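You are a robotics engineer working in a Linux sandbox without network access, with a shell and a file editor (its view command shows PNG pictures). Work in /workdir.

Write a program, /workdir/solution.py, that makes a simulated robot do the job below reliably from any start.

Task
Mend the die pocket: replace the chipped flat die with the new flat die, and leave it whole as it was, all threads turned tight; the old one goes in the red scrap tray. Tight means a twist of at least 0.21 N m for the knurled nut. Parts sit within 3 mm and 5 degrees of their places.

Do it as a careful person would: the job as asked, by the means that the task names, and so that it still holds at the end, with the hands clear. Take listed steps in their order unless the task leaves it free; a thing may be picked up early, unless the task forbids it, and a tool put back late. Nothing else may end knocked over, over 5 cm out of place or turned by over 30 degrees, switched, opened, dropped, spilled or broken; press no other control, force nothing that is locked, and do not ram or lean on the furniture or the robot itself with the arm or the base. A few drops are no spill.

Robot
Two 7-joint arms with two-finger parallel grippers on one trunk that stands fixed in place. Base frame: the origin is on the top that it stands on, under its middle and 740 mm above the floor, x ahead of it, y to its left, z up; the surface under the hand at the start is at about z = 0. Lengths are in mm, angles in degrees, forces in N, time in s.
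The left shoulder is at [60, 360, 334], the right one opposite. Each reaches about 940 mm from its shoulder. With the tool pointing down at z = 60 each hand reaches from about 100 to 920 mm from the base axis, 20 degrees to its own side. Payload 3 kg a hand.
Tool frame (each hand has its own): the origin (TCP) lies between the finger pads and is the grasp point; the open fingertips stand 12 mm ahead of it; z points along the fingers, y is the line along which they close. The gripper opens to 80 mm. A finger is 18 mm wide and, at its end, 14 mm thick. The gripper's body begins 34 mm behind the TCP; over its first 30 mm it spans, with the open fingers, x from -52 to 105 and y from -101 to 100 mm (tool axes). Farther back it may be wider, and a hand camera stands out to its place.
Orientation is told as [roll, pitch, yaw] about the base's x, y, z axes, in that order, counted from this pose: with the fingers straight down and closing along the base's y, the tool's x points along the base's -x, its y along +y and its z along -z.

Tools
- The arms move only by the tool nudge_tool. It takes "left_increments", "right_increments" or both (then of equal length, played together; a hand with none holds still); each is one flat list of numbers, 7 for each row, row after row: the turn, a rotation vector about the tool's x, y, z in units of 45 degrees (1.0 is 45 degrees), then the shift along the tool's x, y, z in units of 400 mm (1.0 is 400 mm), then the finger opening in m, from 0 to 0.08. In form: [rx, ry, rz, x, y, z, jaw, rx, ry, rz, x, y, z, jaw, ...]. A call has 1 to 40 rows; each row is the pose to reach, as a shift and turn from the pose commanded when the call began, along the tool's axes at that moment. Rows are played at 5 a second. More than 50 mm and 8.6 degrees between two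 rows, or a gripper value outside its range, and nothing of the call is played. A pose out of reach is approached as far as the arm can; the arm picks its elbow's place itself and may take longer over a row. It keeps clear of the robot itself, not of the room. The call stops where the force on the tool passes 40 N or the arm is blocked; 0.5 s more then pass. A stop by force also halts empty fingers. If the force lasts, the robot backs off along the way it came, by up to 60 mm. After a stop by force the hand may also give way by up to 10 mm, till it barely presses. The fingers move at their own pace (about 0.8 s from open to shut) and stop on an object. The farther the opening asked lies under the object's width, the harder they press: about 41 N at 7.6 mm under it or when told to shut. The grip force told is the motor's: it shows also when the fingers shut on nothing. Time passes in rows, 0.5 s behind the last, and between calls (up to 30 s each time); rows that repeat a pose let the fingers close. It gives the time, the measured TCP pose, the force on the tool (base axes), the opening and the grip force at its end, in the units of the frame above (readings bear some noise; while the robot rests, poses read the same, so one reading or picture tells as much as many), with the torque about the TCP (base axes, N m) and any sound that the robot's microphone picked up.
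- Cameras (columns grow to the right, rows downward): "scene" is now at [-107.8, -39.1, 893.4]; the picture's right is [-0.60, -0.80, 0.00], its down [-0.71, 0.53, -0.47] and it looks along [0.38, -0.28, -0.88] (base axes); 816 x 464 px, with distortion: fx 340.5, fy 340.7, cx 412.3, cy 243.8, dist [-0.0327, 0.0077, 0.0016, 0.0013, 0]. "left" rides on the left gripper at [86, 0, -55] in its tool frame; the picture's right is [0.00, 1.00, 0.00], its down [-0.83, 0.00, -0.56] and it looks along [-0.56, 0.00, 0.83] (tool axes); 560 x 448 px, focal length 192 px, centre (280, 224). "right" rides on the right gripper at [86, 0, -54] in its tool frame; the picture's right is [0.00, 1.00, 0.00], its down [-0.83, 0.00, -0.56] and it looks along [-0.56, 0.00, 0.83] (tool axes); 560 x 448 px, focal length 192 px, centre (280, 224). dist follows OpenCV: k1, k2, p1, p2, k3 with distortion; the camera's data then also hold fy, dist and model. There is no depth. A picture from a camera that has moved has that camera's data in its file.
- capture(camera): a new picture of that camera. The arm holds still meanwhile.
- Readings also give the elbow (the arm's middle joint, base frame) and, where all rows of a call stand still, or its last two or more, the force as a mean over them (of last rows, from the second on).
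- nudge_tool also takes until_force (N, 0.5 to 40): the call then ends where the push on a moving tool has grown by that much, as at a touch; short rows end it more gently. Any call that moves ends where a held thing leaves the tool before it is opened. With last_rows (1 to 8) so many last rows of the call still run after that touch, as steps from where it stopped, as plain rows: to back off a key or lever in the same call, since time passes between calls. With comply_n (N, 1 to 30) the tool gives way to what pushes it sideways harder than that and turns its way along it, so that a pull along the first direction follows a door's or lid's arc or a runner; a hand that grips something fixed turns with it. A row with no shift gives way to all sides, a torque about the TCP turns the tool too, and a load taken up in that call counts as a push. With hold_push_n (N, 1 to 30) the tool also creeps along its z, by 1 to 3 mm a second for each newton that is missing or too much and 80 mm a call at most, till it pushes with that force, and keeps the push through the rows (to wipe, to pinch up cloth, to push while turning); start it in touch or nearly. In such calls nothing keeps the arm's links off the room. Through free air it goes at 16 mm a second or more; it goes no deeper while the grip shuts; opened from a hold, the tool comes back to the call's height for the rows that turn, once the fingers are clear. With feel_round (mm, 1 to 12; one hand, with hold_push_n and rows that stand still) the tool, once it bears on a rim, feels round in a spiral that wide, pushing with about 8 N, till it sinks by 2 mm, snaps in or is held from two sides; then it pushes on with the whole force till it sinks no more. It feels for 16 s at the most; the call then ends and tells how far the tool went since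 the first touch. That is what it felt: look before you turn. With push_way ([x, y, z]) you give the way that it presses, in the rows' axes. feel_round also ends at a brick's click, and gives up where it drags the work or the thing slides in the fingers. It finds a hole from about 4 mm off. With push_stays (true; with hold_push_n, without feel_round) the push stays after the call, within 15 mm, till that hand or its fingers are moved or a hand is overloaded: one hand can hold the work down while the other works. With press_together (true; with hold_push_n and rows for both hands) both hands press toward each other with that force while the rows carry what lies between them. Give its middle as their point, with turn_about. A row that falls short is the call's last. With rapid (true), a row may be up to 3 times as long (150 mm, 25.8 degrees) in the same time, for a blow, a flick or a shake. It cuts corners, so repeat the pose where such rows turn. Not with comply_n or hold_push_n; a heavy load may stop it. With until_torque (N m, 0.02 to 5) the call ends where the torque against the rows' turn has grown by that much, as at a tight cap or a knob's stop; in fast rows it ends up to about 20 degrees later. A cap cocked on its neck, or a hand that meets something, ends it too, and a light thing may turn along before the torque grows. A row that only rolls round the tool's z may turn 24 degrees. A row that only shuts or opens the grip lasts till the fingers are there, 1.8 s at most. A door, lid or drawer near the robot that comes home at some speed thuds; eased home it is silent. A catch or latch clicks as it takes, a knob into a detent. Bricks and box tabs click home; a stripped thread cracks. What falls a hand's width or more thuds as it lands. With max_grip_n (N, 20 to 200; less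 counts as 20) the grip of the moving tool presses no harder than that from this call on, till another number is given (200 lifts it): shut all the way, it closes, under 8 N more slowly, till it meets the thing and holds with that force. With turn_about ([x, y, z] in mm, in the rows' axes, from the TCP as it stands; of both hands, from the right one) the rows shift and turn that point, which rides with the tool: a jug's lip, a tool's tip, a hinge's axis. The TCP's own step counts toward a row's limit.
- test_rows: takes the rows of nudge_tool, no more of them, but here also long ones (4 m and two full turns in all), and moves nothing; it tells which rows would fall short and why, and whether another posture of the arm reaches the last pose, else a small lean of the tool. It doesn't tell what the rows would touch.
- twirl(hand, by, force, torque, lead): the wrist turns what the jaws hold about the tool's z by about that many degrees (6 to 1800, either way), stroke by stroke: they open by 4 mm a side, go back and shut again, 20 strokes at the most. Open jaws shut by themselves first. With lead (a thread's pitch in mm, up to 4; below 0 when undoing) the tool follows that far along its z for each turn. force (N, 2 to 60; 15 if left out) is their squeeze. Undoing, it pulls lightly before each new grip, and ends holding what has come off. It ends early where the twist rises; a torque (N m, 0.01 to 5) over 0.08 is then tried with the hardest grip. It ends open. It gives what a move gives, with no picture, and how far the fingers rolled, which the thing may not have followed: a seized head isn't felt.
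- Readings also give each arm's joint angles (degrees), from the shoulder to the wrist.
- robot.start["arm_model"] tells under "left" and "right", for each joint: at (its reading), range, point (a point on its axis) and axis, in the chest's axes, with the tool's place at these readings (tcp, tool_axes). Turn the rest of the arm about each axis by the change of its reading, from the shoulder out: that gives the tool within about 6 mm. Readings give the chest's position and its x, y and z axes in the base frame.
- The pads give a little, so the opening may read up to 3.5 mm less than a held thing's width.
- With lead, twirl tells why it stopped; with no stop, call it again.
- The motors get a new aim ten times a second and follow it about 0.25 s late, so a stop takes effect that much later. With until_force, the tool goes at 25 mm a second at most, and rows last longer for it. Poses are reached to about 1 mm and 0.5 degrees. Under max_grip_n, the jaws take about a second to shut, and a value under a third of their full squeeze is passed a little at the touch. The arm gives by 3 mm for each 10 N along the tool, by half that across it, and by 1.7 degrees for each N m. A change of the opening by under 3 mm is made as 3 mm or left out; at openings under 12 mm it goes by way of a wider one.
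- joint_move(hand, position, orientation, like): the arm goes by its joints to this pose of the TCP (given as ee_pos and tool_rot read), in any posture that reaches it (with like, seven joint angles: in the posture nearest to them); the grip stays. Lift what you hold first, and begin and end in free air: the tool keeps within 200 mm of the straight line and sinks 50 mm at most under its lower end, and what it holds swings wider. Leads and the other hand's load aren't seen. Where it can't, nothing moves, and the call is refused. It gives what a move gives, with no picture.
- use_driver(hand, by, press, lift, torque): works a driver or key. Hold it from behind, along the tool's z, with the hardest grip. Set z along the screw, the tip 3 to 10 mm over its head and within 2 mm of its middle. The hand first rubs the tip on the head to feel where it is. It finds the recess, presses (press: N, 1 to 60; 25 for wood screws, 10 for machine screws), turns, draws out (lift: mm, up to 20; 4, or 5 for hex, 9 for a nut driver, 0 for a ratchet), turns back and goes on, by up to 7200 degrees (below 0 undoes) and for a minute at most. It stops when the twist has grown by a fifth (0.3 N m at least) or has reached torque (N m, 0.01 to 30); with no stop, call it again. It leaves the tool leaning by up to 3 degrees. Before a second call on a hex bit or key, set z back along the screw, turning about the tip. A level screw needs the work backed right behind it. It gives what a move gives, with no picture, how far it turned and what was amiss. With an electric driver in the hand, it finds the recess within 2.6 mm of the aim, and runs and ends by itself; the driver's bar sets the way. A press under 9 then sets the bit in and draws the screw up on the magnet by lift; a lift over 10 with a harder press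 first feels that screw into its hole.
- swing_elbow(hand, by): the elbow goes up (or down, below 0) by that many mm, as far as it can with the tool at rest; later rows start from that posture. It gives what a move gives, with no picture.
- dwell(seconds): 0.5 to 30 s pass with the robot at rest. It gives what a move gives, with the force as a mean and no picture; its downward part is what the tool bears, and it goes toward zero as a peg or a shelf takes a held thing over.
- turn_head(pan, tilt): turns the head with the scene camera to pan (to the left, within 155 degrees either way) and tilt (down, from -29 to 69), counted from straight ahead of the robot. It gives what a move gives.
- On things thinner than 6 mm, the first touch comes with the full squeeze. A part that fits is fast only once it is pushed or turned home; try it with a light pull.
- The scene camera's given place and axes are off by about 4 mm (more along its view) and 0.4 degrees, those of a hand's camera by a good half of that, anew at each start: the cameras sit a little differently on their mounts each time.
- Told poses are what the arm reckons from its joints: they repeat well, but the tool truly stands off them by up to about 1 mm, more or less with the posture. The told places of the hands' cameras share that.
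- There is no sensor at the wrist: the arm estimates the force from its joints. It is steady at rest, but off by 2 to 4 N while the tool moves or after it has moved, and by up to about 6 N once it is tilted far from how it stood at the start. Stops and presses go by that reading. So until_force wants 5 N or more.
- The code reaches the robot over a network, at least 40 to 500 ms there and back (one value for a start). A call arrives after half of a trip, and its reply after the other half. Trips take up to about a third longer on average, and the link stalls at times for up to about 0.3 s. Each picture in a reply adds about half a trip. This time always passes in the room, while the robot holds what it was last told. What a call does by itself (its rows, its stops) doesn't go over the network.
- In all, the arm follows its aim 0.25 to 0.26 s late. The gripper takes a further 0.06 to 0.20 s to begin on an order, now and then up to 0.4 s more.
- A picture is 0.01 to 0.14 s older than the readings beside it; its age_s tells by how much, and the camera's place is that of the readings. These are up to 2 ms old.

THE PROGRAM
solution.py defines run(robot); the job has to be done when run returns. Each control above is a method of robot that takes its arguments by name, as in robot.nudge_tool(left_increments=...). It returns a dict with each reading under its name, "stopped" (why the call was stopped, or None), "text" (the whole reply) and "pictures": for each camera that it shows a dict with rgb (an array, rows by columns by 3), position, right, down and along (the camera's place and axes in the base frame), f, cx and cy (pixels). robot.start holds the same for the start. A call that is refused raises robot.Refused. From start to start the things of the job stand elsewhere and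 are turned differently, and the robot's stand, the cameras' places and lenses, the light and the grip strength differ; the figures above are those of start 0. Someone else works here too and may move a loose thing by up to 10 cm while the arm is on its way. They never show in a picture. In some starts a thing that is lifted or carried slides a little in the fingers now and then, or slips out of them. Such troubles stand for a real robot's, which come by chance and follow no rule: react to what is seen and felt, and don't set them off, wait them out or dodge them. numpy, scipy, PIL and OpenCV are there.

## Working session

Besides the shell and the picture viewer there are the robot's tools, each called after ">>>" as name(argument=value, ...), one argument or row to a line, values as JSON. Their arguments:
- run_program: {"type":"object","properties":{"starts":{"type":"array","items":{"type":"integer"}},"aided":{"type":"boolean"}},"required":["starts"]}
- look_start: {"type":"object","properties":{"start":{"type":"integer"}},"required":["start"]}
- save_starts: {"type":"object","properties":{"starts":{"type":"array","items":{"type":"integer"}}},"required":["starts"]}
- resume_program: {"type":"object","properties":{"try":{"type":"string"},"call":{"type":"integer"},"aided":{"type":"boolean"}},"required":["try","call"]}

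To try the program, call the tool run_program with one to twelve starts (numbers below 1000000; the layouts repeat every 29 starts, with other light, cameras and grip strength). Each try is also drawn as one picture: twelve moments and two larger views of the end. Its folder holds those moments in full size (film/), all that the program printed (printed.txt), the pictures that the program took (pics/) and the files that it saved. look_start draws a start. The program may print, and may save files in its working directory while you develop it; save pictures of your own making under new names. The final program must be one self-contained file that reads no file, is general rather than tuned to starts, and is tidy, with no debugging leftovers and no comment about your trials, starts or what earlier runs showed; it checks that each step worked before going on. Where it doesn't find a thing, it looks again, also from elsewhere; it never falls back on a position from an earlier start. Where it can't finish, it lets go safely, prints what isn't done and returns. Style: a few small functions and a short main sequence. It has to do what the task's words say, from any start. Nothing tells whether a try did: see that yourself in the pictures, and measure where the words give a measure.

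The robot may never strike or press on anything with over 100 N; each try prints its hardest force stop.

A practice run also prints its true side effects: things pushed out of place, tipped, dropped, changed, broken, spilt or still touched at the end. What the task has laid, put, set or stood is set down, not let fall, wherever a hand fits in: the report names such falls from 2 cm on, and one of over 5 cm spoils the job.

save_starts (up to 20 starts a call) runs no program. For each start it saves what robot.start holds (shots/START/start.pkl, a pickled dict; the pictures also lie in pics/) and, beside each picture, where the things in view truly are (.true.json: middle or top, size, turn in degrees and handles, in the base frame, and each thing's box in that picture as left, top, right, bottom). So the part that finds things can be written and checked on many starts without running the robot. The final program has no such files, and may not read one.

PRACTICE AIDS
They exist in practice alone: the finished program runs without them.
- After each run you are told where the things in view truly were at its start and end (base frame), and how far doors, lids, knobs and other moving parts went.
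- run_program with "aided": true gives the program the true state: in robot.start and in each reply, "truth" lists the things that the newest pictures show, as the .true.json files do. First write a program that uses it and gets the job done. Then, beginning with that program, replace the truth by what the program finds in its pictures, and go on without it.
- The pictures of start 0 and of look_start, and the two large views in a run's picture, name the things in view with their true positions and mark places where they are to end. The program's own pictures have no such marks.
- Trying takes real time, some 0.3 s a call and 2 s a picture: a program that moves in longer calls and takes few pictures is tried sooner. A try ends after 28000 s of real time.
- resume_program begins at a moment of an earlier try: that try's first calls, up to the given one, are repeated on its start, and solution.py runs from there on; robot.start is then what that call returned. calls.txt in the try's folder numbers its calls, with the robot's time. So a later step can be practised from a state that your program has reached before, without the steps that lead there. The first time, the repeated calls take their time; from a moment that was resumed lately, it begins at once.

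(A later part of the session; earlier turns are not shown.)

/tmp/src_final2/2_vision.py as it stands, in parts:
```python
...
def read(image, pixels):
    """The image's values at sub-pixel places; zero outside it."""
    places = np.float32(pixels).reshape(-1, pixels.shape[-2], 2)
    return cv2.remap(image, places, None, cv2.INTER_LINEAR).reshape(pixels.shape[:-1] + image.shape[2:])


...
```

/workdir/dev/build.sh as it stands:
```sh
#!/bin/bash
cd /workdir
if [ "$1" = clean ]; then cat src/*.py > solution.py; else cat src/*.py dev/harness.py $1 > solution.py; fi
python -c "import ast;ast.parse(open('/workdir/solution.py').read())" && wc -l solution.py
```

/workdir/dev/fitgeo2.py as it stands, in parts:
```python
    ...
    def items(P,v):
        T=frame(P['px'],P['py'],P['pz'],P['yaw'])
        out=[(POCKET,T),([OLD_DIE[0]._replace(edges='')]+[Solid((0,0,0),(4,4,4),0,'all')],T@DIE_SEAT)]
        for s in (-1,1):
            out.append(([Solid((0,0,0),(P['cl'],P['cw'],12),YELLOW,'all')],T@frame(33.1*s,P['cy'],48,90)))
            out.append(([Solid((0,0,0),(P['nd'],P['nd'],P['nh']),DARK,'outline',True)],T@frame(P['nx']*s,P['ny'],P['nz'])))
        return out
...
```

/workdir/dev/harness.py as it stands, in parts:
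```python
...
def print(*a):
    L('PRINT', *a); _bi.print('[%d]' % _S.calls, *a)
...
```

>>> run_program(
  starts=[1],
  aided=true,
)

```text
start 1: the program ran to its end; ended at 83 s after 309 calls; force stops 0; side effects: none; picture: runs/068_start1/film.png
truly, at the start (base frame, mm): die pocket middle [317.0, -166.0, 37.0], turned -62.0 degrees; flat die middle [178.0, -145.0, 17.0], turned -66.0 degrees; die clamp middle [317.0, -129.0, 56.0], turned -62.0 degrees; die clamp middle [348.0, -187.0, 56.0], turned -62.0 degrees; knurled nut middle [316.0, -129.0, 70.0], turned -62.0 degrees; knurled nut middle [347.0, -188.0, 70.0], turned -62.0 degrees; chipped flat die middle [312.0, -169.0, 33.0], turned -62.0 degrees; red scrap tray top [350.0, 80.0, 4.0], turned -90.0 degrees; leaflet middle [551.0, -181.0, 133.0], turned -97.0 degrees; scrap tray middle [350.0, 80.0, 15.0], turned -90.0 degrees; job card middle [610.0, 270.0, 0.0], turned -103.0 degrees; leaflet middle [891.0, -170.0, 133.0], turned 90.0 degrees
truly, at the end (base frame, mm): die pocket middle [317.0, -166.0, 37.0], turned -62.0 degrees; flat die middle [178.0, -145.0, 17.0], turned -66.0 degrees; scrap tray middle [350.0, 80.0, 15.0], turned -90.0 degrees; leaflet middle [551.0, -181.0, 133.0], turned -97.0 degrees
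[109] 0 [ 54.  16.  25. 134. -13.  32.  -1.] 98 -237:(-120,-45,0):bot's body -237:(-120,-30,25):bot's body -237:(-105,-45,0):bot's body -237:(-90,-45,0):bot's body -237:(-75,-30,-25):bot's body -237:(-75,-30,0):bot's body -237:(-60,-30,-25):bot's body -227:(-135,-30,25):bot's body -227:(-120,-30,0):bot's body -227:(-120,-15,25):bot's body -227:(-105,-30,0):bot's body -227:(-90,-30,-25):bot's body -227:(-90,-30,0):bot's body -227:(-60,-15,-25):bot's body
[209] -120 [  5.  55.  76. 128. -67.  59.  33.] 98 -237:(-120,-45,0):bot's body -237:(-120,-30,25):bot's body -237:(-105,-45,0):bot's body -237:(-90,-45,0):bot's body -237:(-90,-30,0):bot's body -237:(-75,-30,-25):bot's body -237:(-75,-30,0):bot's body -237:(-60,-30,-25):bot's body -227:(-135,-30,25):bot's body -227:(-120,-30,0):bot's body -227:(-120,-15,25):bot's body -227:(-105,-30,0):bot's body -227:(-90,-30,-25):bot's body -227:(-60,-15,-25):bot's body
[309] -120 [  1.  81.  87. 127. -85.  82.  38.] 98 -237:(-120,-45,0):bot's body -237:(-120,-30,25):bot's body -237:(-105,-45,0):bot's body -237:(-90,-45,0):bot's body -237:(-90,-30,0):bot's body -237:(-75,-30,-25):bot's body -237:(-75,-30,0):bot's body -237:(-60,-30,-25):bot's body -227:(-135,-30,25):bot's body -227:(-120,-30,0):bot's body -227:(-120,-15,25):bot's body -227:(-105,-30,0):bot's body -227:(-90,-30,-25):bot's body -227:(-60,-15,-25):bot's body
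calls 309 views 0 tests 299 clock 69 wall 102 cpu 2
```

```bash
cd /workdir && dev/build.sh clean && cmp solution.py /tmp/final_v2.py && echo restored
```

```text
1334 solution.py
restored
```

>>> run_program(
  starts=[7049,7050,7051,7052,7053,7054,7055,7056,7057,7058,7059,7060],
)

```text
start 7049: the program ran to its end; ended at 888 s after 531 calls; force stops 0; side effects: none; picture: runs/069_start7049/film.png
truly, at the start (base frame, mm): die pocket middle [318.0, -126.0, 37.0], turned -40.0 degrees; flat die middle [319.0, -303.0, 17.0], turned 129.0 degrees; die clamp middle [304.0, -92.0, 56.0], turned -40.0 degrees; die clamp middle [355.0, -134.0, 56.0], turned -40.0 degrees; knurled nut middle [303.0, -93.0, 70.0], turned -40.0 degrees; knurled nut middle [354.0, -135.0, 70.0], turned -40.0 degrees; chipped flat die middle [315.0, -131.0, 33.0], turned -40.0 degrees; red scrap tray top [400.0, 130.0, 4.0], turned -90.0 degrees; leaflet middle [631.0, -172.0, 133.0], turned -94.0 degrees; scrap tray middle [400.0, 130.0, 15.0], turned -90.0 degrees; job card middle [660.0, 320.0, 0.0], turned -103.0 degrees; leaflet middle [941.0, -120.0, 133.0], turned 90.0 degrees
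truly, at the end (base frame, mm): die pocket middle [318.0, -126.0, 37.0], turned -41.0 degrees; flat die middle [315.0, -130.0, 33.0], turned -41.0 degrees; die clamp middle [305.0, -91.0, 56.0], turned -41.0 degrees; die clamp middle [355.0, -135.0, 56.0], turned -42.0 degrees; knurled nut middle [304.0, -92.0, 70.0], turned -153.0 degrees; knurled nut middle [354.0, -135.0, 70.0], turned -169.0 degrees; chipped flat die middle [401.0, 130.0, 21.0], turned -90.0 degrees; red scrap tray top [400.0, 130.0, 4.0], turned -90.0 degrees
The die pocket is mended.

start 7050: the program ran to its end; ended at 1054 s after 574 calls; force stops 0; side effects: none; picture: runs/069_start7050/film.png
truly, at the start (base frame, mm): die pocket middle [356.0, -151.0, 37.0], turned -38.0 degrees; flat die middle [150.0, -94.0, 17.0], turned 87.0 degrees; die clamp middle [340.0, -117.0, 56.0], turned -38.0 degrees; die clamp middle [392.0, -158.0, 56.0], turned -38.0 degrees; knurled nut middle [340.0, -118.0, 70.0], turned -38.0 degrees; knurled nut middle [392.0, -159.0, 70.0], turned -38.0 degrees; chipped flat die middle [352.0, -156.0, 33.0], turned -38.0 degrees; red scrap tray top [350.0, 130.0, 4.0], turned -90.0 degrees; leaflet middle [561.0, -67.0, 133.0], turned -91.0 degrees; scrap tray middle [350.0, 130.0, 15.0], turned -90.0 degrees; job card middle [610.0, 320.0, 0.0], turned -103.0 degrees
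truly, at the end (base frame, mm): die pocket middle [354.0, -154.0, 37.0], turned -40.0 degrees; flat die middle [350.0, -159.0, 33.0], turned -40.0 degrees; die clamp middle [340.0, -119.0, 56.0], turned -39.0 degrees; die clamp middle [390.0, -162.0, 56.0], turned -40.0 degrees; knurled nut middle [339.0, -120.0, 70.0], turned -174.0 degrees; knurled nut middle [389.0, -163.0, 70.0], turned 180.0 degrees; chipped flat die middle [351.0, 130.0, 21.0], turned -90.0 degrees; red scrap tray top [350.0, 130.0, 4.0], turned -90.0 degrees
The die pocket is mended.

start 7051: the program ran to its end; ended at 944 s after 495 calls; force stops 0; side effects: none; picture: runs/069_start7051/film.png
truly, at the start (base frame, mm): die pocket middle [167.0, -51.0, 37.0], turned -137.0 degrees; flat die middle [159.0, -226.0, 17.0], turned -85.0 degrees; die clamp middle [202.0, -40.0, 56.0], turned -137.0 degrees; die clamp middle [154.0, -86.0, 56.0], turned -137.0 degrees; knurled nut middle [202.0, -40.0, 70.0], turned -137.0 degrees; knurled nut middle [154.0, -85.0, 70.0], turned -137.0 degrees; chipped flat die middle [162.0, -46.0, 33.0], turned -137.0 degrees; red scrap tray top [350.0, 180.0, 4.0], turned -90.0 degrees; scrap tray middle [350.0, 180.0, 15.0], turned -90.0 degrees; leaflet middle [533.0, -59.0, 133.0], turned -86.0 degrees; job card middle [610.0, 370.0, 0.0], turned -103.0 degrees; leaflet middle [891.0, -70.0, 133.0], turned 90.0 degrees
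truly, at the end (base frame, mm): die pocket middle [168.0, -48.0, 37.0], turned -138.0 degrees; flat die middle [163.0, -43.0, 33.0], turned -138.0 degrees; die clamp middle [204.0, -38.0, 56.0], turned -138.0 degrees; die clamp middle [155.0, -83.0, 56.0], turned -137.0 degrees; knurled nut middle [203.0, -38.0, 70.0], turned 128.0 degrees; knurled nut middle [154.0, -82.0, 70.0], turned 111.0 degrees; chipped flat die middle [352.0, 180.0, 21.0], turned -90.0 degrees; red scrap tray top [350.0, 180.0, 4.0], turned -90.0 degrees
The die pocket is mended.

start 7052: the program ran to its end; ended at 899 s after 547 calls; force stops 0; side effects: none; picture: runs/069_start7052/film.png
truly, at the start (base frame, mm): die pocket middle [330.0, -93.0, 37.0], turned 132.0 degrees; flat die middle [264.0, 75.0, 17.0], turned 102.0 degrees; die clamp middle [340.0, -129.0, 56.0], turned 132.0 degrees; die clamp middle [296.0, -80.0, 56.0], turned 132.0 degrees; knurled nut middle [340.0, -128.0, 70.0], turned 132.0 degrees; knurled nut middle [296.0, -79.0, 70.0], turned 132.0 degrees; chipped flat die middle [335.0, -89.0, 33.0], turned 132.0 degrees; red scrap tray top [114.0, -132.0, 4.0], turned -75.0 degrees
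truly, at the end (base frame, mm): die pocket middle [328.0, -96.0, 37.0], turned 131.0 degrees; flat die middle [333.0, -92.0, 33.0], turned 132.0 degrees; die clamp middle [337.0, -133.0, 56.0], turned 131.0 degrees; die clamp middle [294.0, -83.0, 56.0], turned 132.0 degrees; knurled nut middle [338.0, -132.0, 70.0], turned 18.0 degrees; knurled nut middle [294.0, -82.0, 70.0], turned 31.0 degrees; chipped flat die middle [108.0, -114.0, 21.0], turned 105.0 degrees; red scrap tray top [114.0, -132.0, 4.0], turned -75.0 degrees
Trying again: the chipped die slipped out of the fingers.
The die pocket is mended.

start 7053: the program ran to its end; ended at 945 s after 525 calls; force stops 0; side effects: none; picture: runs/069_start7053/film.png
truly, at the start (base frame, mm): die pocket middle [317.0, -73.0, 37.0], turned -40.0 degrees; flat die middle [448.0, -219.0, 17.0], turned -180.0 degrees; die clamp middle [303.0, -38.0, 56.0], turned -40.0 degrees; die clamp middle [353.0, -81.0, 56.0], turned -40.0 degrees; knurled nut middle [303.0, -39.0, 70.0], turned -40.0 degrees; knurled nut middle [353.0, -82.0, 70.0], turned -40.0 degrees; chipped flat die middle [313.0, -77.0, 33.0], turned -40.0 degrees; red scrap tray top [400.0, 180.0, 4.0], turned -90.0 degrees; leaflet middle [588.0, 39.0, 133.0], turned -96.0 degrees; job card middle [660.0, 370.0, 0.0], turned -103.0 degrees; scrap tray middle [400.0, 180.0, 15.0], turned -90.0 degrees
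truly, at the end (base frame, mm): die pocket middle [317.0, -73.0, 37.0], turned -41.0 degrees; flat die middle [313.0, -77.0, 33.0], turned -41.0 degrees; die clamp middle [304.0, -38.0, 56.0], turned -41.0 degrees; die clamp middle [354.0, -82.0, 56.0], turned -40.0 degrees; knurled nut middle [303.0, -39.0, 70.0], turned -168.0 degrees; knurled nut middle [353.0, -82.0, 70.0], turned -144.0 degrees; chipped flat die middle [402.0, 181.0, 21.0], turned -89.0 degrees; red scrap tray top [400.0, 180.0, 4.0], turned -90.0 degrees
Trying again: the nut slipped out of the fingers.
The die pocket is mended.

start 7054: the program ran to its end; ended at 849 s after 508 calls; force stops 0; side effects: none; picture: runs/069_start7054/film.png
truly, at the start (base frame, mm): die pocket middle [266.0, -118.0, 37.0], turned -128.0 degrees; flat die middle [66.0, -168.0, 17.0], turned 118.0 degrees; die clamp middle [300.0, -103.0, 56.0], turned -128.0 degrees; die clamp middle [260.0, -155.0, 56.0], turned -128.0 degrees; knurled nut middle [299.0, -102.0, 70.0], turned -128.0 degrees; knurled nut middle [259.0, -154.0, 70.0], turned -128.0 degrees; chipped flat die middle [262.0, -115.0, 33.0], turned -128.0 degrees; red scrap tray top [300.0, 130.0, 4.0], turned -90.0 degrees; leaflet middle [552.0, -33.0, 133.0], turned -89.0 degrees; job card middle [560.0, 320.0, 0.0], turned -103.0 degrees; scrap tray middle [300.0, 130.0, 15.0], turned -90.0 degrees; leaflet middle [841.0, -120.0, 133.0], turned 90.0 degrees
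truly, at the end (base frame, mm): die pocket middle [268.0, -117.0, 37.0], turned -128.0 degrees; flat die middle [262.0, -112.0, 33.0], turned -128.0 degrees; die clamp middle [301.0, -101.0, 56.0], turned -128.0 degrees; die clamp middle [261.0, -153.0, 56.0], turned -127.0 degrees; knurled nut middle [300.0, -100.0, 70.0], turned 138.0 degrees; knurled nut middle [260.0, -153.0, 70.0], turned 63.0 degrees; chipped flat die middle [302.0, 129.0, 21.0], turned -90.0 degrees; red scrap tray top [300.0, 130.0, 4.0], turned -90.0 degrees
The die pocket is mended.

start 7055: the program ran to its end; ended at 920 s after 552 calls; force stops 0; side effects: none; picture: runs/069_start7055/film.png
truly, at the start (base frame, mm): die pocket middle [237.0, -116.0, 37.0], turned -106.0 degrees; flat die middle [448.0, -421.0, 17.0], turned -17.0 degrees; die clamp middle [263.0, -89.0, 56.0], turned -106.0 degrees; die clamp middle [245.0, -152.0, 56.0], turned -106.0 degrees; knurled nut middle [262.0, -88.0, 70.0], turned -106.0 degrees; knurled nut middle [244.0, -152.0, 70.0], turned -106.0 degrees; chipped flat die middle [232.0, -114.0, 33.0], turned -106.0 degrees; red scrap tray top [400.0, 80.0, 4.0], turned -90.0 degrees; leaflet middle [643.0, -174.0, 133.0], turned -92.0 degrees; scrap tray middle [400.0, 80.0, 15.0], turned -90.0 degrees
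truly, at the end (base frame, mm): die pocket middle [238.0, -113.0, 37.0], turned -108.0 degrees; flat die middle [232.0, -111.0, 33.0], turned -107.0 degrees; die clamp middle [264.0, -86.0, 56.0], turned -107.0 degrees; die clamp middle [245.0, -149.0, 56.0], turned -108.0 degrees; knurled nut middle [264.0, -86.0, 70.0], turned 153.0 degrees; knurled nut middle [244.0, -149.0, 70.0], turned 145.0 degrees; chipped flat die middle [402.0, 80.0, 21.0], turned -90.0 degrees; red scrap tray top [400.0, 80.0, 4.0], turned -90.0 degrees
The die pocket is mended.

start 7056: the program ran to its end; ended at 1027 s after 572 calls; force stops 0; side effects: none; picture: runs/069_start7056/film.png
truly, at the start (base frame, mm): die pocket middle [97.0, -150.0, 37.0], turned -72.0 degrees; flat die middle [409.0, -42.0, 17.0], turned -10.0 degrees; die clamp middle [103.0, -114.0, 56.0], turned -72.0 degrees; die clamp middle [123.0, -176.0, 56.0], turned -72.0 degrees; knurled nut middle [102.0, -114.0, 70.0], turned -72.0 degrees; knurled nut middle [122.0, -177.0, 70.0], turned -72.0 degrees; chipped flat die middle [91.0, -152.0, 33.0], turned -72.0 degrees; red scrap tray top [400.0, 180.0, 4.0], turned -90.0 degrees; leaflet middle [622.0, -110.0, 133.0], turned -94.0 degrees; scrap tray middle [400.0, 180.0, 15.0], turned -90.0 degrees; leaflet middle [941.0, -70.0, 133.0], turned 90.0 degrees
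truly, at the end (base frame, mm): die pocket middle [99.0, -149.0, 37.0], turned -74.0 degrees; flat die middle [93.0, -151.0, 33.0], turned -74.0 degrees; die clamp middle [107.0, -113.0, 56.0], turned -74.0 degrees; die clamp middle [124.0, -176.0, 56.0], turned -74.0 degrees; knurled nut middle [105.0, -113.0, 70.0], turned -153.0 degrees; knurled nut middle [123.0, -177.0, 70.0], turned 177.0 degrees; chipped flat die middle [402.0, 180.0, 21.0], turned -90.0 degrees; red scrap tray top [400.0, 180.0, 4.0], turned -90.0 degrees
The die pocket is mended.

start 7057: the program ran to its end; ended at 1059 s after 530 calls; force stops 1, the hardest at 40 N; side effects: none; picture: runs/069_start7057/film.png
truly, at the start (base frame, mm): die pocket middle [315.0, -106.0, 37.0], turned -98.0 degrees; flat die middle [262.0, -339.0, 17.0], turned 5.0 degrees; die clamp middle [337.0, -76.0, 56.0], turned -98.0 degrees; die clamp middle [328.0, -141.0, 56.0], turned -98.0 degrees; knurled nut middle [336.0, -76.0, 70.0], turned -98.0 degrees; knurled nut middle [327.0, -141.0, 70.0], turned -98.0 degrees; chipped flat die middle [310.0, -105.0, 33.0], turned -98.0 degrees; red scrap tray top [400.0, 80.0, 4.0], turned -90.0 degrees; leaflet middle [536.0, -263.0, 133.0], turned -90.0 degrees; scrap tray middle [400.0, 80.0, 15.0], turned -90.0 degrees; job card middle [660.0, 270.0, 0.0], turned -103.0 degrees
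truly, at the end (base frame, mm): die pocket middle [317.0, -103.0, 37.0], turned -100.0 degrees; flat die middle [310.0, -102.0, 33.0], turned -99.0 degrees; die clamp middle [339.0, -73.0, 56.0], turned -100.0 degrees; die clamp middle [328.0, -138.0, 56.0], turned -99.0 degrees; knurled nut middle [338.0, -73.0, 70.0], turned 158.0 degrees; knurled nut middle [327.0, -138.0, 70.0], turned 178.0 degrees; chipped flat die middle [402.0, 80.0, 21.0], turned -90.0 degrees; red scrap tray top [400.0, 80.0, 4.0], turned -90.0 degrees
Trying again: stopped in row 3 (left hand): the force on the tool passed its limit at 40 N (the readings are from after the stop); the commanded pose is now the measured one.
The die pocket is mended.

start 7058: the program ran to its end; ended at 896 s after 555 calls; force stops 1, the hardest at 40 N; side effects: none; picture: runs/069_start7058/film.png
truly, at the start (base frame, mm): die pocket middle [302.0, -134.0, 37.0], turned -75.0 degrees; flat die middle [146.0, -248.0, 17.0], turned -171.0 degrees; die clamp middle [310.0, -97.0, 56.0], turned -75.0 degrees; die clamp middle [326.0, -161.0, 56.0], turned -75.0 degrees; knurled nut middle [309.0, -98.0, 70.0], turned -75.0 degrees; knurled nut middle [326.0, -161.0, 70.0], turned -75.0 degrees; chipped flat die middle [296.0, -135.0, 33.0], turned -75.0 degrees; red scrap tray top [400.0, 180.0, 4.0], turned -90.0 degrees; leaflet middle [600.0, -98.0, 133.0], turned -92.0 degrees; job card middle [920.0, -510.0, 0.0], turned 77.0 degrees; scrap tray middle [400.0, 180.0, 15.0], turned -90.0 degrees; leaflet middle [941.0, -70.0, 133.0], turned 90.0 degrees
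truly, at the end (base frame, mm): die pocket middle [302.0, -131.0, 37.0], turned -76.0 degrees; flat die middle [296.0, -133.0, 33.0], turned -76.0 degrees; die clamp middle [311.0, -94.0, 56.0], turned -76.0 degrees; die clamp middle [327.0, -159.0, 56.0], turned -76.0 degrees; knurled nut middle [310.0, -95.0, 70.0], turned 179.0 degrees; knurled nut middle [326.0, -159.0, 70.0], turned -158.0 degrees; chipped flat die middle [401.0, 180.0, 21.0], turned -91.0 degrees; red scrap tray top [400.0, 180.0, 4.0], turned -90.0 degrees
Trying again: stopped in row 3 (left hand): the force on the tool passed its limit at 40 N (the readings are from after the stop); the commanded pose is now the measured one.
The die pocket is mended.

start 7059: the program ran to its end; ended at 1066 s after 588 calls; force stops 0; side effects: none; picture: runs/069_start7059/film.png
truly, at the start (base frame, mm): die pocket middle [276.0, -86.0, 37.0], turned -161.0 degrees; flat die middle [102.0, -171.0, 17.0], turned 158.0 degrees; die clamp middle [313.0, -92.0, 56.0], turned -161.0 degrees; die clamp middle [250.0, -113.0, 56.0], turned -161.0 degrees; knurled nut middle [313.0, -91.0, 70.0], turned -161.0 degrees; knurled nut middle [250.0, -112.0, 70.0], turned -161.0 degrees; chipped flat die middle [274.0, -81.0, 33.0], turned -161.0 degrees; red scrap tray top [350.0, 130.0, 4.0], turned -90.0 degrees; leaflet middle [538.0, -48.0, 133.0], turned -93.0 degrees; scrap tray middle [350.0, 130.0, 15.0], turned -90.0 degrees; job card middle [610.0, 320.0, 0.0], turned -103.0 degrees; job card middle [870.0, -560.0, 0.0], turned 77.0 degrees
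truly, at the end (base frame, mm): die pocket middle [276.0, -86.0, 37.0], turned -161.0 degrees; flat die middle [274.0, -80.0, 33.0], turned -161.0 degrees; die clamp middle [313.0, -91.0, 56.0], turned -161.0 degrees; die clamp middle [250.0, -112.0, 56.0], turned -162.0 degrees; knurled nut middle [312.0, -91.0, 70.0], turned 111.0 degrees; knurled nut middle [250.0, -111.0, 70.0], turned 108.0 degrees; chipped flat die middle [351.0, 129.0, 21.0], turned -90.0 degrees; red scrap tray top [350.0, 130.0, 4.0], turned -90.0 degrees
The die pocket is mended.

start 7060: the program ran to its end; ended at 848 s after 515 calls; force stops 0; side effects: none; picture: runs/069_start7060/film.png
truly, at the start (base frame, mm): die pocket middle [308.0, -77.0, 37.0], turned -54.0 degrees; flat die middle [116.0, -179.0, 17.0], turned -119.0 degrees; die clamp middle [303.0, -40.0, 56.0], turned -54.0 degrees; die clamp middle [341.0, -93.0, 56.0], turned -54.0 degrees; knurled nut middle [302.0, -40.0, 70.0], turned -54.0 degrees; knurled nut middle [341.0, -94.0, 70.0], turned -54.0 degrees; chipped flat die middle [303.0, -80.0, 33.0], turned -54.0 degrees; red scrap tray top [350.0, 130.0, 4.0], turned -90.0 degrees; leaflet middle [555.0, -189.0, 133.0], turned -78.0 degrees; job card middle [610.0, 320.0, 0.0], turned -103.0 degrees; leaflet middle [891.0, -120.0, 133.0], turned 90.0 degrees
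truly, at the end (base frame, mm): die pocket middle [309.0, -73.0, 37.0], turned -55.0 degrees; flat die middle [304.0, -77.0, 33.0], turned -55.0 degrees; die clamp middle [304.0, -37.0, 56.0], turned -56.0 degrees; die clamp middle [341.0, -91.0, 56.0], turned -55.0 degrees; knurled nut middle [303.0, -37.0, 70.0], turned -142.0 degrees; knurled nut middle [341.0, -91.0, 70.0], turned -144.0 degrees; chipped flat die middle [351.0, 130.0, 21.0], turned -90.0 degrees; red scrap tray top [350.0, 130.0, 4.0], turned -90.0 degrees
The die pocket is mended.
```

```bash
cd /workdir && for r in 069_start7057 069_start7058 066_start7038 066_start7041; do echo == $r; grep -v test_rows runs/$r/calls.txt | awk 'NR>1{printf "%s:%s%.1f ", $1, substr($4,1,1), $2-p} {p=$2}' | tr ' ' '\n' | tail -135 | tr '\n' ' '; echo; done
```

```text
== 069_start7057
376:n2.7 377:c0.4 378:n3.4 379:n3.2 380:n2.7 381:n3.4 382:n2.8 383:n2.7 384:n1.2 385:n2.7 386:n3.0 387:n3.0 388:n3.2 389:n2.9 390:n3.2 391:n2.9 392:n2.8 393:n1.1 394:n3.0 395:n3.6 396:n2.7 397:n3.3 398:n2.9 399:n3.6 400:n3.2 401:n2.9 402:n3.0 403:n3.2 404:n1.1 405:n3.0 406:n2.8 407:n2.9 408:n2.8 409:t13.0 410:n1.5 411:n1.7 412:n1.6 414:n1.7 415:n1.4 416:c0.5 419:n2.9 420:n1.7 421:n1.2 422:c0.5 423:n1.5 424:n2.6 425:c0.4 426:t13.3 427:n1.5 428:n2.0 429:n1.9 430:t12.6 431:n1.6 432:n1.7 433:n1.8 434:n1.3 435:c0.5 439:n6.4 440:n2.7 441:n3.7 442:c0.4 443:n1.4 444:n2.7 445:c0.4 446:n2.0 447:n2.7 448:c0.4 451:n2.6 452:n2.2 453:c0.4 454:n1.6 455:n3.5 456:n1.6 457:n1.3 458:c0.5 461:n4.4 462:c0.5 463:n1.5 464:n2.6 465:c0.4 466:n3.3 467:n2.7 468:n3.0 469:n3.1 470:n3.6 471:n3.5 472:n3.7 473:n3.5 474:n1.1 475:n3.0 476:n3.2 477:n2.7 478:n3.0 479:n2.7 480:n2.7 481:n1.2 482:n3.0 483:n2.8 484:n2.7 485:n2.8 486:n2.8 487:n2.7 488:n2.9 489:n2.8 490:n1.2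 491:n2.7 492:n2.7 493:n3.0 494:n2.7 495:n3.0 496:n3.1 497:t13.2 498:n1.5 499:n1.8 500:n1.7 501:t13.4 502:n1.8 503:n1.7 504:n1.9 505:n1.3 506:c0.5 509:n2.3 510:n3.6 511:c0.4 514:n4.7 515:c0.5 518:n4.7 519:c0.4 522:n4.7 523:c0.5 524:n2.9 527:n3.3 528:n6.1 529:n5.5 530:n1.2 
== 069_start7058
401:n2.5 402:n2.8 403:n2.7 404:n3.0 405:n2.4 406:n2.8 407:n2.6 408:n2.8 409:n0.8 410:n2.5 411:n2.5 412:n2.4 413:n2.5 414:n2.6 415:n2.9 416:n2.6 417:n2.8 418:n2.5 419:n2.9 420:n0.7 421:n2.5 422:n2.8 423:t12.2 424:n1.2 425:n1.4 426:n1.8 427:t13.4 428:n1.1 429:n1.7 430:n1.5 432:n1.1 433:n1.0 434:c0.0 437:n1.7 438:n0.7 439:n0.8 440:c0.1 441:n0.9 442:n2.3 443:c0.1 444:t11.7 445:n1.3 446:n1.6 447:n1.5 448:t12.1 449:n1.6 450:n1.4 451:n1.0 452:c0.1 456:n4.1 457:n3.0 458:n3.3 459:c0.1 460:n0.9 461:n2.3 462:c0.0 463:n1.3 464:n2.3 465:c0.0 468:n1.3 469:n1.4 470:c0.1 471:n1.0 472:n3.0 473:n1.2 474:n1.0 475:c0.1 478:n3.5 479:c0.1 480:n0.9 481:n2.2 482:c0.1 483:n2.7 484:n2.4 485:n2.5 486:n2.6 487:n2.4 488:n2.8 489:n2.6 490:n2.4 491:n0.7 492:n2.4 493:n2.4 494:n2.5 495:n2.5 496:n2.6 497:n2.8 498:n2.4 499:n2.8 500:n0.8 501:n2.3 502:n2.4 503:n2.4 504:n2.5 505:n2.4 506:n2.4 507:n2.4 508:n2.4 509:n2.5 510:n2.8 511:n0.8 512:n2.6 513:n2.4 514:t12.0 515:n1.2 516:n1.5 517:n1.4 518:t16.8 519:n4.2 520:n1.5 521:n1.4 522:t13.3 523:n1.6 524:n1.5 525:n1.6 526:t23.3 527:n2.4 528:n1.4 529:n1.4 530:n1.0 531:c0.0 534:n1.1 535:n3.0 536:c0.0 539:n3.4 540:c0.1 543:n3.4 544:c0.1 547:n3.4 548:c0.0 549:n2.4 552:n2.1 553:n5.6 554:n5.2 555:n0.7 
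== 066_start7038
442:n2.3 443:n2.4 444:n2.9 445:n0.8 446:n2.5 447:n2.7 448:n3.4 449:n3.2 450:n3.3 451:n3.1 452:n2.3 453:n2.4 454:n2.6 455:n2.4 456:n0.8 457:n2.4 458:n2.4 459:n2.6 460:n2.3 461:n2.8 462:n2.4 463:t12.6 464:n1.3 465:n1.3 466:n1.6 467:t12.0 468:n1.3 469:n1.6 470:n1.4 471:n1.0 472:c0.1 476:n3.3 477:n4.3 478:n3.3 479:c0.0 480:n0.9 481:n2.3 482:c0.1 483:n1.3 484:n2.2 485:c0.1 488:n1.5 489:n1.6 490:c0.1 491:n1.0 492:n3.2 493:n1.2 494:n1.0 495:c0.1 498:n5.4 499:c0.0 500:n1.0 501:n2.3 502:c0.0 503:n2.7 504:n2.4 505:n2.6 506:n2.8 507:n2.6 508:n2.8 509:n2.6 510:n2.8 511:n2.6 512:n2.8 513:n0.8 514:n3.3 515:n3.1 516:n2.4 517:n2.4 518:n2.6 519:n2.4 520:n2.4 521:n2.8 522:n2.5 523:n2.6 524:n0.8 525:n2.8 526:n2.9 527:n2.5 528:n3.2 529:n2.4 530:n2.8 531:n2.4 532:n2.8 533:n0.8 534:t12.3 535:n1.3 536:n1.4 537:n1.4 538:t12.0 539:n0.8 540:n1.7 541:n1.2 543:n1.2 544:n1.0 545:c0.1 548:n1.7 549:n1.6 550:n0.8 551:c0.1 552:n0.9 553:n2.2 554:c0.1 555:t12.1 556:n1.3 557:n1.6 558:n1.4 559:t11.9 560:n0.7 561:n1.6 562:n1.4 563:n1.0 564:c0.1 567:n1.1 568:n4.0 569:c0.0 572:n3.5 573:c0.1 576:n3.4 577:c0.1 580:n3.5 581:c0.1 584:n2.9 585:c0.1 588:n3.5 589:c0.1 592:n3.4 593:c0.1 596:n3.5 597:c0.1 598:n2.6 601:n2.1 602:n5.7 603:n2.5 604:n0.8 
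== 066_start7041
387:n2.2 388:c0.1 389:n3.5 390:n3.1 391:n2.4 392:n2.4 393:n2.5 394:n2.6 395:n3.1 396:n3.2 397:n0.7 398:n2.6 399:n2.4 400:n2.6 401:n2.4 402:n2.3 403:n2.4 404:n2.4 405:n2.4 406:n0.8 407:n2.3 408:n2.4 409:n2.5 410:n2.4 411:n3.3 412:n2.5 413:n1.5 414:n2.6 415:n2.8 416:n2.5 417:n3.0 418:n2.6 419:n2.8 420:t12.8 421:n1.4 422:n1.3 423:n1.2 425:n1.1 426:n0.9 427:c0.1 430:n1.7 431:n1.7 432:n0.8 433:c0.1 434:n1.0 435:n2.2 436:c0.1 437:t12.4 438:n1.0 439:n1.6 440:n1.4 441:t12.7 442:n1.1 443:n1.4 444:n1.6 445:n1.0 446:c0.1 450:n4.8 451:n1.8 452:n3.3 453:c0.1 454:n0.8 455:n2.3 456:c0.1 457:n1.3 458:n2.2 459:c0.1 462:n1.4 463:n1.7 464:c0.1 465:n0.9 466:n2.9 467:c0.1 468:n1.3 469:n1.0 470:c0.1 473:n4.6 474:c0.1 475:n0.9 476:n2.3 477:c0.0 478:n2.7 479:n2.4 480:n2.7 481:n2.5 482:n2.5 483:n2.4 484:n2.6 485:n2.4 486:n2.6 487:n2.4 488:n0.7 489:n2.6 490:n2.4 491:n2.6 492:n2.4 493:n2.3 494:n2.4 495:n2.4 496:n2.4 497:n0.7 498:n2.5 499:n2.6 500:n3.1 501:n2.4 502:n1.6 503:n2.6 504:n2.3 505:n2.4 506:n2.8 507:n2.6 508:n2.8 509:t13.1 510:n1.4 511:n1.4 512:n1.4 513:t12.3 514:n0.9 515:n1.7 516:n1.4 517:n1.0 518:c0.1 521:n1.0 522:n2.2 523:c0.1 526:n3.4 527:c0.1 530:n3.7 531:c0.1 534:n3.4 535:c0.1 536:n2.3 539:n2.2 540:n6.1 541:n0.8 
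```

View /workdir/runs/069_start7057/film.png

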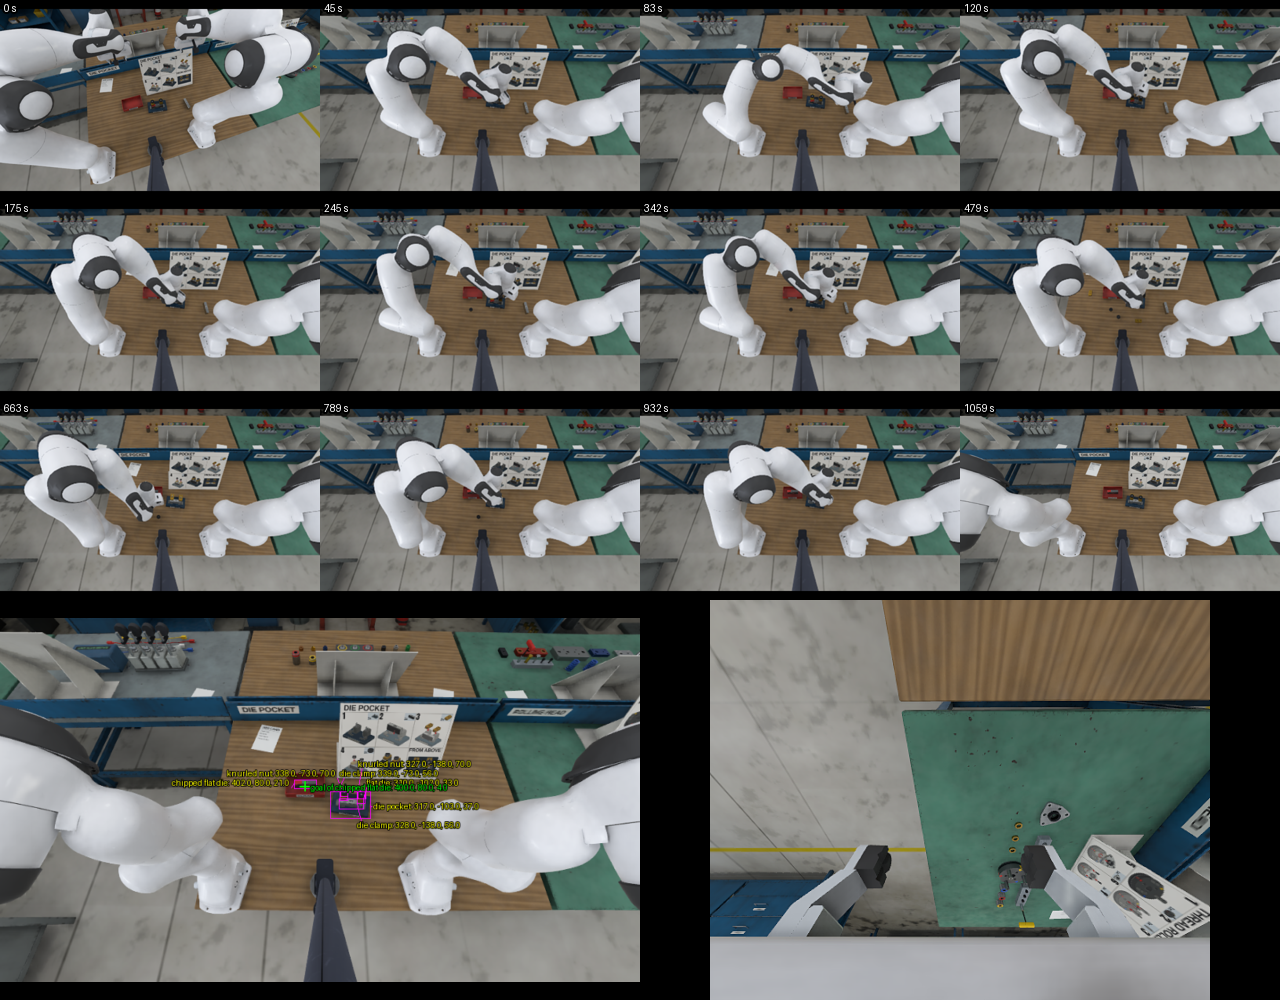

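```bash
cd /workdir && grep -l 'passed its limit' runs/*/log.txt | wc -l; for f in $(grep -l 'passed its limit' runs/0[3-6]*/log.txt); do grep -B3 -A2 'move.*passed its limit' $f | grep -q twirl && { echo == $f; grep -B3 -A2 'move.*passed its limit' $f | cut -c1-230; }; done | head -80
```

```text
16
== runs/038_start57/log.txt
1349  1297    move l 1  [211.7, -69.6, 76.7] [-0.1, 0.0, -56.0] F [-1.1, -2.0, 1.0] Mz 0.17 gap 40.2 0.1 J 80 15 -9 145 7 20 9 
1350  1311    twirl 120 [211.7, -69.5, 76.5] [0.0, -0.1, -100.5] the twist at the wrist rose to the torque asked for ['fingers rolled: 33.0', 'strokes: 2']
1351  1313    move l 7  [211.6, -69.4, 76.8] [-0.1, -0.2, -56.1] F [1.2, -2.0, 0.5] Mz 0.03 gap 39.8 0.0 J 78 15 -6 146 5 19 11 
1352  1315    move l 3  [211.8, -69.1, 77.0] [0.1, -0.1, -80.6] F [-0.7, 0.7, 3.6] Mz 0.14 gap 27.0 41.3 J 72 15 -2 146 1 19 -11 stopped in row 3 (left hand): the force on the tool passed its limit at 40 N (the readings are from a
1352  1315 PRINT Trying again: stopped in row 3 (left hand): the force on the tool passed its limit at 40 N (the readings are from after the stop); the commanded pose is now the measured one.
1352  1315 BACK_OFF nut
== runs/042_start206/log.txt
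 426   625    move r 3  [334.4, -119.9, 76.7] [0.1, 0.0, 160.4] F [-0.2, 0.2, -0.5] Mz 0.25 gap 39.8 0.2 J 6 7 32 162 -16 13 -108 
 427   637    twirl 120 [334.0, -119.8, 76.4] [0.1, 0.0, 150.3] the twist at the wrist rose to the torque asked for ['fingers rolled: 2.0', 'strokes: 2']
 428   638    move r 2  [334.3, -120.0, 77.5] [0.1, 0.0, 160.2] F [-0.4, -0.4, -1.2] Mz 0.05 gap 39.8 0.0 J 6 7 32 162 -15 13 -108 
 429   640    move r 3  [334.0, -120.0, 77.7] [0.1, 0.0, 149.6] F [0.4, 0.6, 1.3] Mz 0.15 gap 26.5 47.5 J 7 6 31 162 -14 13 -98 stopped in row 3 (right hand): the force on the tool passed its limit at 40 N (the readings are from a
 429   640 PRINT Trying again: stopped in row 3 (right hand): the force on the tool passed its limit at 40 N (the readings are from after the stop); the commanded pose is now the measured one.
 429   640 BACK_OFF nut
== runs/044_start221/log.txt
 522   934    move r 3  [229.9, -33.3, 76.7] [0.0, 0.2, 160.4] F [0.0, 0.5, -0.6] Mz 0.0 gap 39.6 0.1 J 22 8 36 161 -20 14 -84 
 523   948    twirl 120 [230.4, -33.9, 76.4] [0.0, 0.2, 144.8] the twist at the wrist rose to the torque asked for ['fingers rolled: 2.0', 'strokes: 2']
 524   949    move r 3  [229.8, -33.4, 77.2] [0.0, 0.2, 160.2] F [-0.5, 0.5, -1.2] Mz -0.02 gap 39.7 0.0 J 22 8 36 161 -20 14 -83 
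 525   951    move r 3  [230.1, -33.7, 77.0] [0.0, -0.3, 147.8] F [-0.7, 0.5, 0.8] Mz -0.14 gap 26.6 45.2 J 23 8 35 161 -17 14 -74 stopped in row 3 (right hand): the force on the tool passed its limit at 40 N (the readings are fro
 525   951 PRINT Trying again: stopped in row 3 (right hand): the force on the tool passed its limit at 40 N (the readings are from after the stop); the commanded pose is now the measured one.
 525   951 BACK_OFF nut
```

```bash
cd /workdir && cat dev/p_tq.py; f=$(ls -d runs/062_start*/ | head -1); grep -A3 twirl $f/log.txt | cut -c1-260 | head -40
```

```text
def _probe(robot):
    job = Job(robot); b = job.bench
    for arm in job.arms: arm.park()
    robot.turn_head(pan=0, tilt=66); robot.capture(camera='scene')
    t = [t for t in _S.truth if t['name'] == 'die pocket'][0]
    P = frame(*t['centre'][:2], 8, t['yaw']); b.pocket.place(P)
    arm = job.arm = job.arms[0]; nut = b.nuts[0]
    pose, span = job.choose_stroke(nut); pose = pose @ frame(yaw=70)
    arm.travel(raised(pose, 42)); arm.set_jaw(44); arm.move(pose); arm.move(pose)
    def tell(tag):
        r = robot.dwell(seconds=.6); arm.note(r); robot.capture(camera='left')
        n = min([t for t in _S.truth if t['name'] == 'knurled nut'], key=lambda t: np.linalg.norm(np.array(t['centre']) - nut.pose[:3, 3]))
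        p = [t for t in _S.truth if t['name'] == 'die pocket']
        L('TQ', tag, 'hand %.1f' % yaw_of(arm.pose), 'nut', n['yaw'], 'pocket', p[0]['yaw'] if p else '', 'M', r['left_moment'], 'F', r['left_wrist_force'], 'gap', arm.gap)
    tell('start'); arm.set_jaw(0); tell('shut')
    for k in range(10): arm.roll(0, 2); tell('undo')
    for k in range(20): arm.roll(0, -2); tell('do')
    arm.set_jaw(40); tell('open')
    for rep in range(3):
        arm.move(pose); arm.roll(0, 40); tell('loosened'); arm.roll(0, -90, 6, until_torque=.3); tell('until'); arm.set_jaw(40); tell('open')
    for tq in (.25, .3, .35, .4):
        arm.move(pose); arm.roll(0, 40); arm.set_jaw(40); tell('loosened')
        r = robot.twirl(hand='left', by=120, force=40, torque=tq, lead=1.25); arm.note(r); L('TQ', tq, r['stopped'], r['text'][-200:].replace('\n', ' | ')); tell('twirl')
    for rep in range(2):
        arm.move(pose); arm.roll(0, 40); tell('loosened'); arm.roll(0, -100, 6); tell('slide'); arm.set_jaw(40); tell('open')
    arm.move(pose); arm.roll(0, -168); tell('slide'); arm.set_jaw(40); tell('open')
_run = _probe
 576   961    twirl 120 [211.5, -69.8, 77.3] [0.0, -0.1, -77.1] the twist at the wrist rose to the torque asked for ['fingers rolled: 11.0', 'strokes: 2']
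 577   963    move l 4  [211.6, -68.9, 76.8] [-0.1, -0.1, -56.2] F [-0.6, 0.9, 0.3] Mz 0.3 gap 39.7 0.1 J 52 16 16 146 -12 20 23 
 578   965    move l 3  [211.8, -69.0, 76.6] [0.0, 0.0, -100.9] F [-0.2, 3.1, 3.3] Mz 0.31 gap 27.2 45.3 J 43 17 24 145 -19 21 -16 
 579   967    move l 3  [211.8, -69.1, 76.4] [-0.2, -0.1, -55.8] F [-1.0, 1.9, 0.6] Mz 0.29 gap 40.0 0.1 J 52 16 16 145 -13 20 24 
 580   979    twirl 120 [212.1, -69.3, 76.0] [0.0, -0.2, -55.1] the twist at the wrist rose to the torque asked for ['fingers rolled: 0.0', 'strokes: 2']
 581   980    move l 1  [210.9, -69.4, 77.3] [0.0, -0.2, -55.6] F [-0.3, 1.4, 0.1] Mz 0.33 gap 41.9 0.1 J 52 16 16 145 -13 20 24 
 582   982    move l 3  [211.3, -69.0, 77.1] [0.1, 0.3, -100.8] F [0.0, 5.3, 0.9] Mz 0.37 gap 27.2 45.0 J 43 17 24 145 -20 21 -16 
 583   984    move l 3  [211.2, -69.5, 77.7] [0.0, -0.1, -55.7] F [-0.1, 1.7, -0.4] Mz 0.31 gap 40.3 0.1 J 52 16 17 145 -13 20 24 
--
 648  1135    twirl 120 [176.9, -125.8, 75.4] [0.0, 0.3, -75.6] the twist at the wrist rose to the torque asked for ['fingers rolled: 32.0', 'strokes: 2']
 649  1136    move l 2  [177.2, -125.4, 77.5] [-0.2, 0.0, -67.6] F [1.1, 0.8, 0.4] Mz 0.13 gap 39.7 0.0 J 52 21 22 137 -18 25 22 
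 650  1138    move l 3  [176.8, -125.3, 77.1] [0.0, 0.1, -112.9] F [0.7, 1.0, 0.4] Mz 0.24 gap 26.9 44.6 J 43 23 30 136 -26 26 -18 
 651  1140    move l 3  [177.0, -125.1, 77.6] [-0.2, 0.1, -67.4] F [-0.1, 0.5, 0.4] Mz 0.19 gap 39.7 0.0 J 52 21 22 137 -18 25 22 
 652  1154    twirl 120 [177.0, -125.2, 76.9] [0.0, 0.1, -86.1] the twist at the wrist rose to the torque asked for ['fingers rolled: 17.0', 'strokes: 2']
 653  1155    move l 3  [176.6, -125.3, 77.6] [-0.1, 0.1, -67.5] F [0.0, 0.2, 0.8] Mz 0.34 gap 39.7 0.1 J 52 21 22 137 -19 25 22 
 654  1157    move l 3  [176.1, -125.7, 77.1] [0.0, 0.1, -113.2] F [0.3, -0.9, -0.2] Mz 0.14 gap 26.9 44.9 J 43 23 30 136 -27 26 -18 
 655  1159    move l 3  [177.1, -125.3, 77.5] [-0.3, 0.1, -67.6] F [-0.6, 0.6, -0.2] Mz 0.16 gap 39.7 0.0 J 52 21 22 137 -19 25 22 
```

```bash
cd /workdir && cat > dev/t_tol.py <<'EOF'
import glob, pickle, numpy as np
def load(f):
    out=[]
    with open(f,'rb') as h:
        while True:
            try: out.append(pickle.load(h)['truth'])
            except EOFError: return out
def rel(truth, names):
    p=[t for t in truth if t['name']=='die pocket' and 'centre' in t]
    if not p: return None
    p=p[0]; a=np.radians(p['yaw']); R=np.array([[np.cos(a),np.sin(a),0],[-np.sin(a),np.cos(a),0],[0,0,1]])
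    out=[]
    for n in names:
        c=[np.r_[R@(np.array(t['centre'])-p['centre']),(t['yaw']-p['yaw']+180)%360-180] for t in truth if t['name']==n and 'centre' in t and np.hypot(*(np.array(t['centre'])-p['centre'])[:2])<60]
        out+=sorted(c,key=lambda v:v[0])
    return np.array(out) if len(out)==5 else None
S,E=[],[]
for f in sorted(glob.glob('runs/0[4-6]*/views.pkl')):
    if 'mended' not in open(f.replace('views.pkl','printed.txt')).read(): continue
    T=load(f)
    s=next((r for t in T[:6] if (r:=rel(t,['chipped flat die','die clamp','knurled nut'])) is not None),None)
    e=next((r for t in T[::-1][:6] if (r:=rel(t,['flat die','die clamp','knurled nut'])) is not None),None)
    if s is not None and e is not None: S.append(s);E.append(e)
S,E=np.array(S),np.array(E); np.set_printoptions(precision=2,suppress=True)
print(len(S)); print(T[0][0]); print('start mean\n',S.mean(0),'\nstart sd\n',S.std(0)); print('end mean\n',E.mean(0),'\nend sd\n',E.std(0))
d=E-S.mean(0); print('max dist',np.linalg.norm(d[...,:3],axis=-1).max(0),'max yaw',abs(d[:,:3,3]).max(0))
print(np.sort(np.linalg.norm(d[:,0,:3],axis=-1))[-12:])
EOF
python dev/t_tol.py
```

```text
50
{'name': 'die pocket', 'centre': [181.0, -90.0, 37.0], 'size': [150.0, 92.0, 74.0], 'yaw': -121.0, 'tilt': 0, 'foot_top_z': [0.0, 74.0]}
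start mean
 [[  0.22  -6.26  -4.     0.  ]
 [-33.01  16.67  19.     0.  ]
 [ 33.05  16.82  19.     0.  ]
 [-32.85  15.8   33.     0.  ]
 [ 33.12  16.14  33.     0.  ]] 
start sd
 [[0.43 0.48 0.   0.  ]
 [0.33 0.54 0.   0.  ]
 [0.39 0.52 0.   0.  ]
 [0.39 0.44 0.   0.  ]
 [0.33 0.49 0.   0.  ]]
end mean
 [[  0.08  -6.43  -4.    -0.12]
 [-32.94  16.99  19.    -0.12]
 [ 32.9   17.12  19.    -0.06]
 [-32.84  16.02  33.   -91.3 ]
 [ 33.02  15.91  33.   -66.  ]] 
end sd
 [[ 0.4   0.54  0.    0.43]
 [ 0.46  0.53  0.    0.68]
 [ 0.47  0.49  0.    0.65]
 [ 0.37  0.4   0.   31.14]
 [ 0.41  0.48  0.   61.68]]
max dist [1.21 1.64 1.59 1.36 1.31] max yaw [1. 2. 2.]
[0.95 0.96 0.99 1.   1.   1.02 1.04 1.08 1.08 1.09 1.12 1.21]
```

```bash
cd /workdir && python - <<'EOF'
import numpy as np
# true end positions of tries 7049-7060: pocket, die, two clamps, two nuts (x, y[, yaw])
E={7049:[(318,-126,-41),(315,-130,-41),(305,-91,-41),(355,-135,-42),(304,-92),(354,-135)],
7050:[(354,-154,-40),(350,-159,-40),(340,-119,-39),(390,-162,-40),(339,-120),(389,-163)],
7051:[(168,-48,-138),(163,-43,-138),(204,-38,-138),(155,-83,-137),(203,-38),(154,-82)],
7052:[(328,-96,131),(333,-92,132),(337,-133,131),(294,-83,132),(338,-132),(294,-82)],
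7053:[(317,-73,-41),(313,-77,-41),(304,-38,-41),(354,-82,-40),(303,-39),(353,-82)],
7054:[(268,-117,-128),(262,-112,-128),(301,-101,-128),(261,-153,-127),(300,-100),(260,-153)],
7055:[(238,-113,-108),(232,-111,-107),(264,-86,-107),(245,-149,-108),(264,-86),(244,-149)],
7056:[(99,-149,-74),(93,-151,-74),(107,-113,-74),(124,-176,-74),(105,-113),(123,-177)],
7057:[(317,-103,-100),(310,-102,-99),(339,-73,-100),(328,-138,-99),(338,-73),(327,-138)],
7058:[(302,-131,-76),(296,-133,-76),(311,-94,-76),(327,-159,-76),(310,-95),(326,-159)],
7059:[(276,-86,-161),(274,-80,-161),(313,-91,-161),(250,-112,-162),(312,-91),(250,-111)],
7060:[(309,-73,-55),(304,-77,-55),(304,-37,-56),(341,-91,-55),(303,-37),(341,-91)]}
nom=np.array([(.2,-6.3),(-33,16.7),(33,16.8),(-33,15.9),(33,16.1)])
for k,(p,*r) in E.items():
    a=np.radians(p[2]);R=np.array([[np.cos(a),np.sin(a)],[-np.sin(a),np.cos(a)]])
    d=np.linalg.norm([R@(np.array(q[:2])-p[:2]) for q in r]-nom,axis=1)
    print(k,'max mm %.1f'%d.max(),'max deg',max(abs(q[2]-p[2]) for q in r[:3]))
EOF
cmp solution.py /tmp/final_v2.py && grep -nE "open\(|pickle|truth|time\.sleep|import os" solution.py; grep -c slipped runs/065_*/printed.txt runs/066_*/printed.txt runs/069_*/printed.txt | awk -F: '{s+=$2; if($2>0)n++} END{print s" slips in "n" tries"}'; grep -l 'passed its limit' runs/06[569]_*/printed.txt | wc -l; grep -L mended runs/06[569]_*/printed.txt; ls -d runs/06[569]_* | wc -l
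```

```text
7049 max mm 1.3 max deg 1
7050 max mm 1.1 max deg 1
7051 max mm 0.8 max deg 1
7052 max mm 1.1 max deg 1
7053 max mm 1.2 max deg 1
7054 max mm 1.6 max deg 1
7055 max mm 1.3 max deg 1
7056 max mm 1.1 max deg 0
7057 max mm 0.8 max deg 1
7058 max mm 1.2 max deg 0
7059 max mm 1.0 max deg 1
7060 max mm 0.9 max deg 1
15 slips in 9 tries
4
runs/066_start7048/printed.txt
36
```

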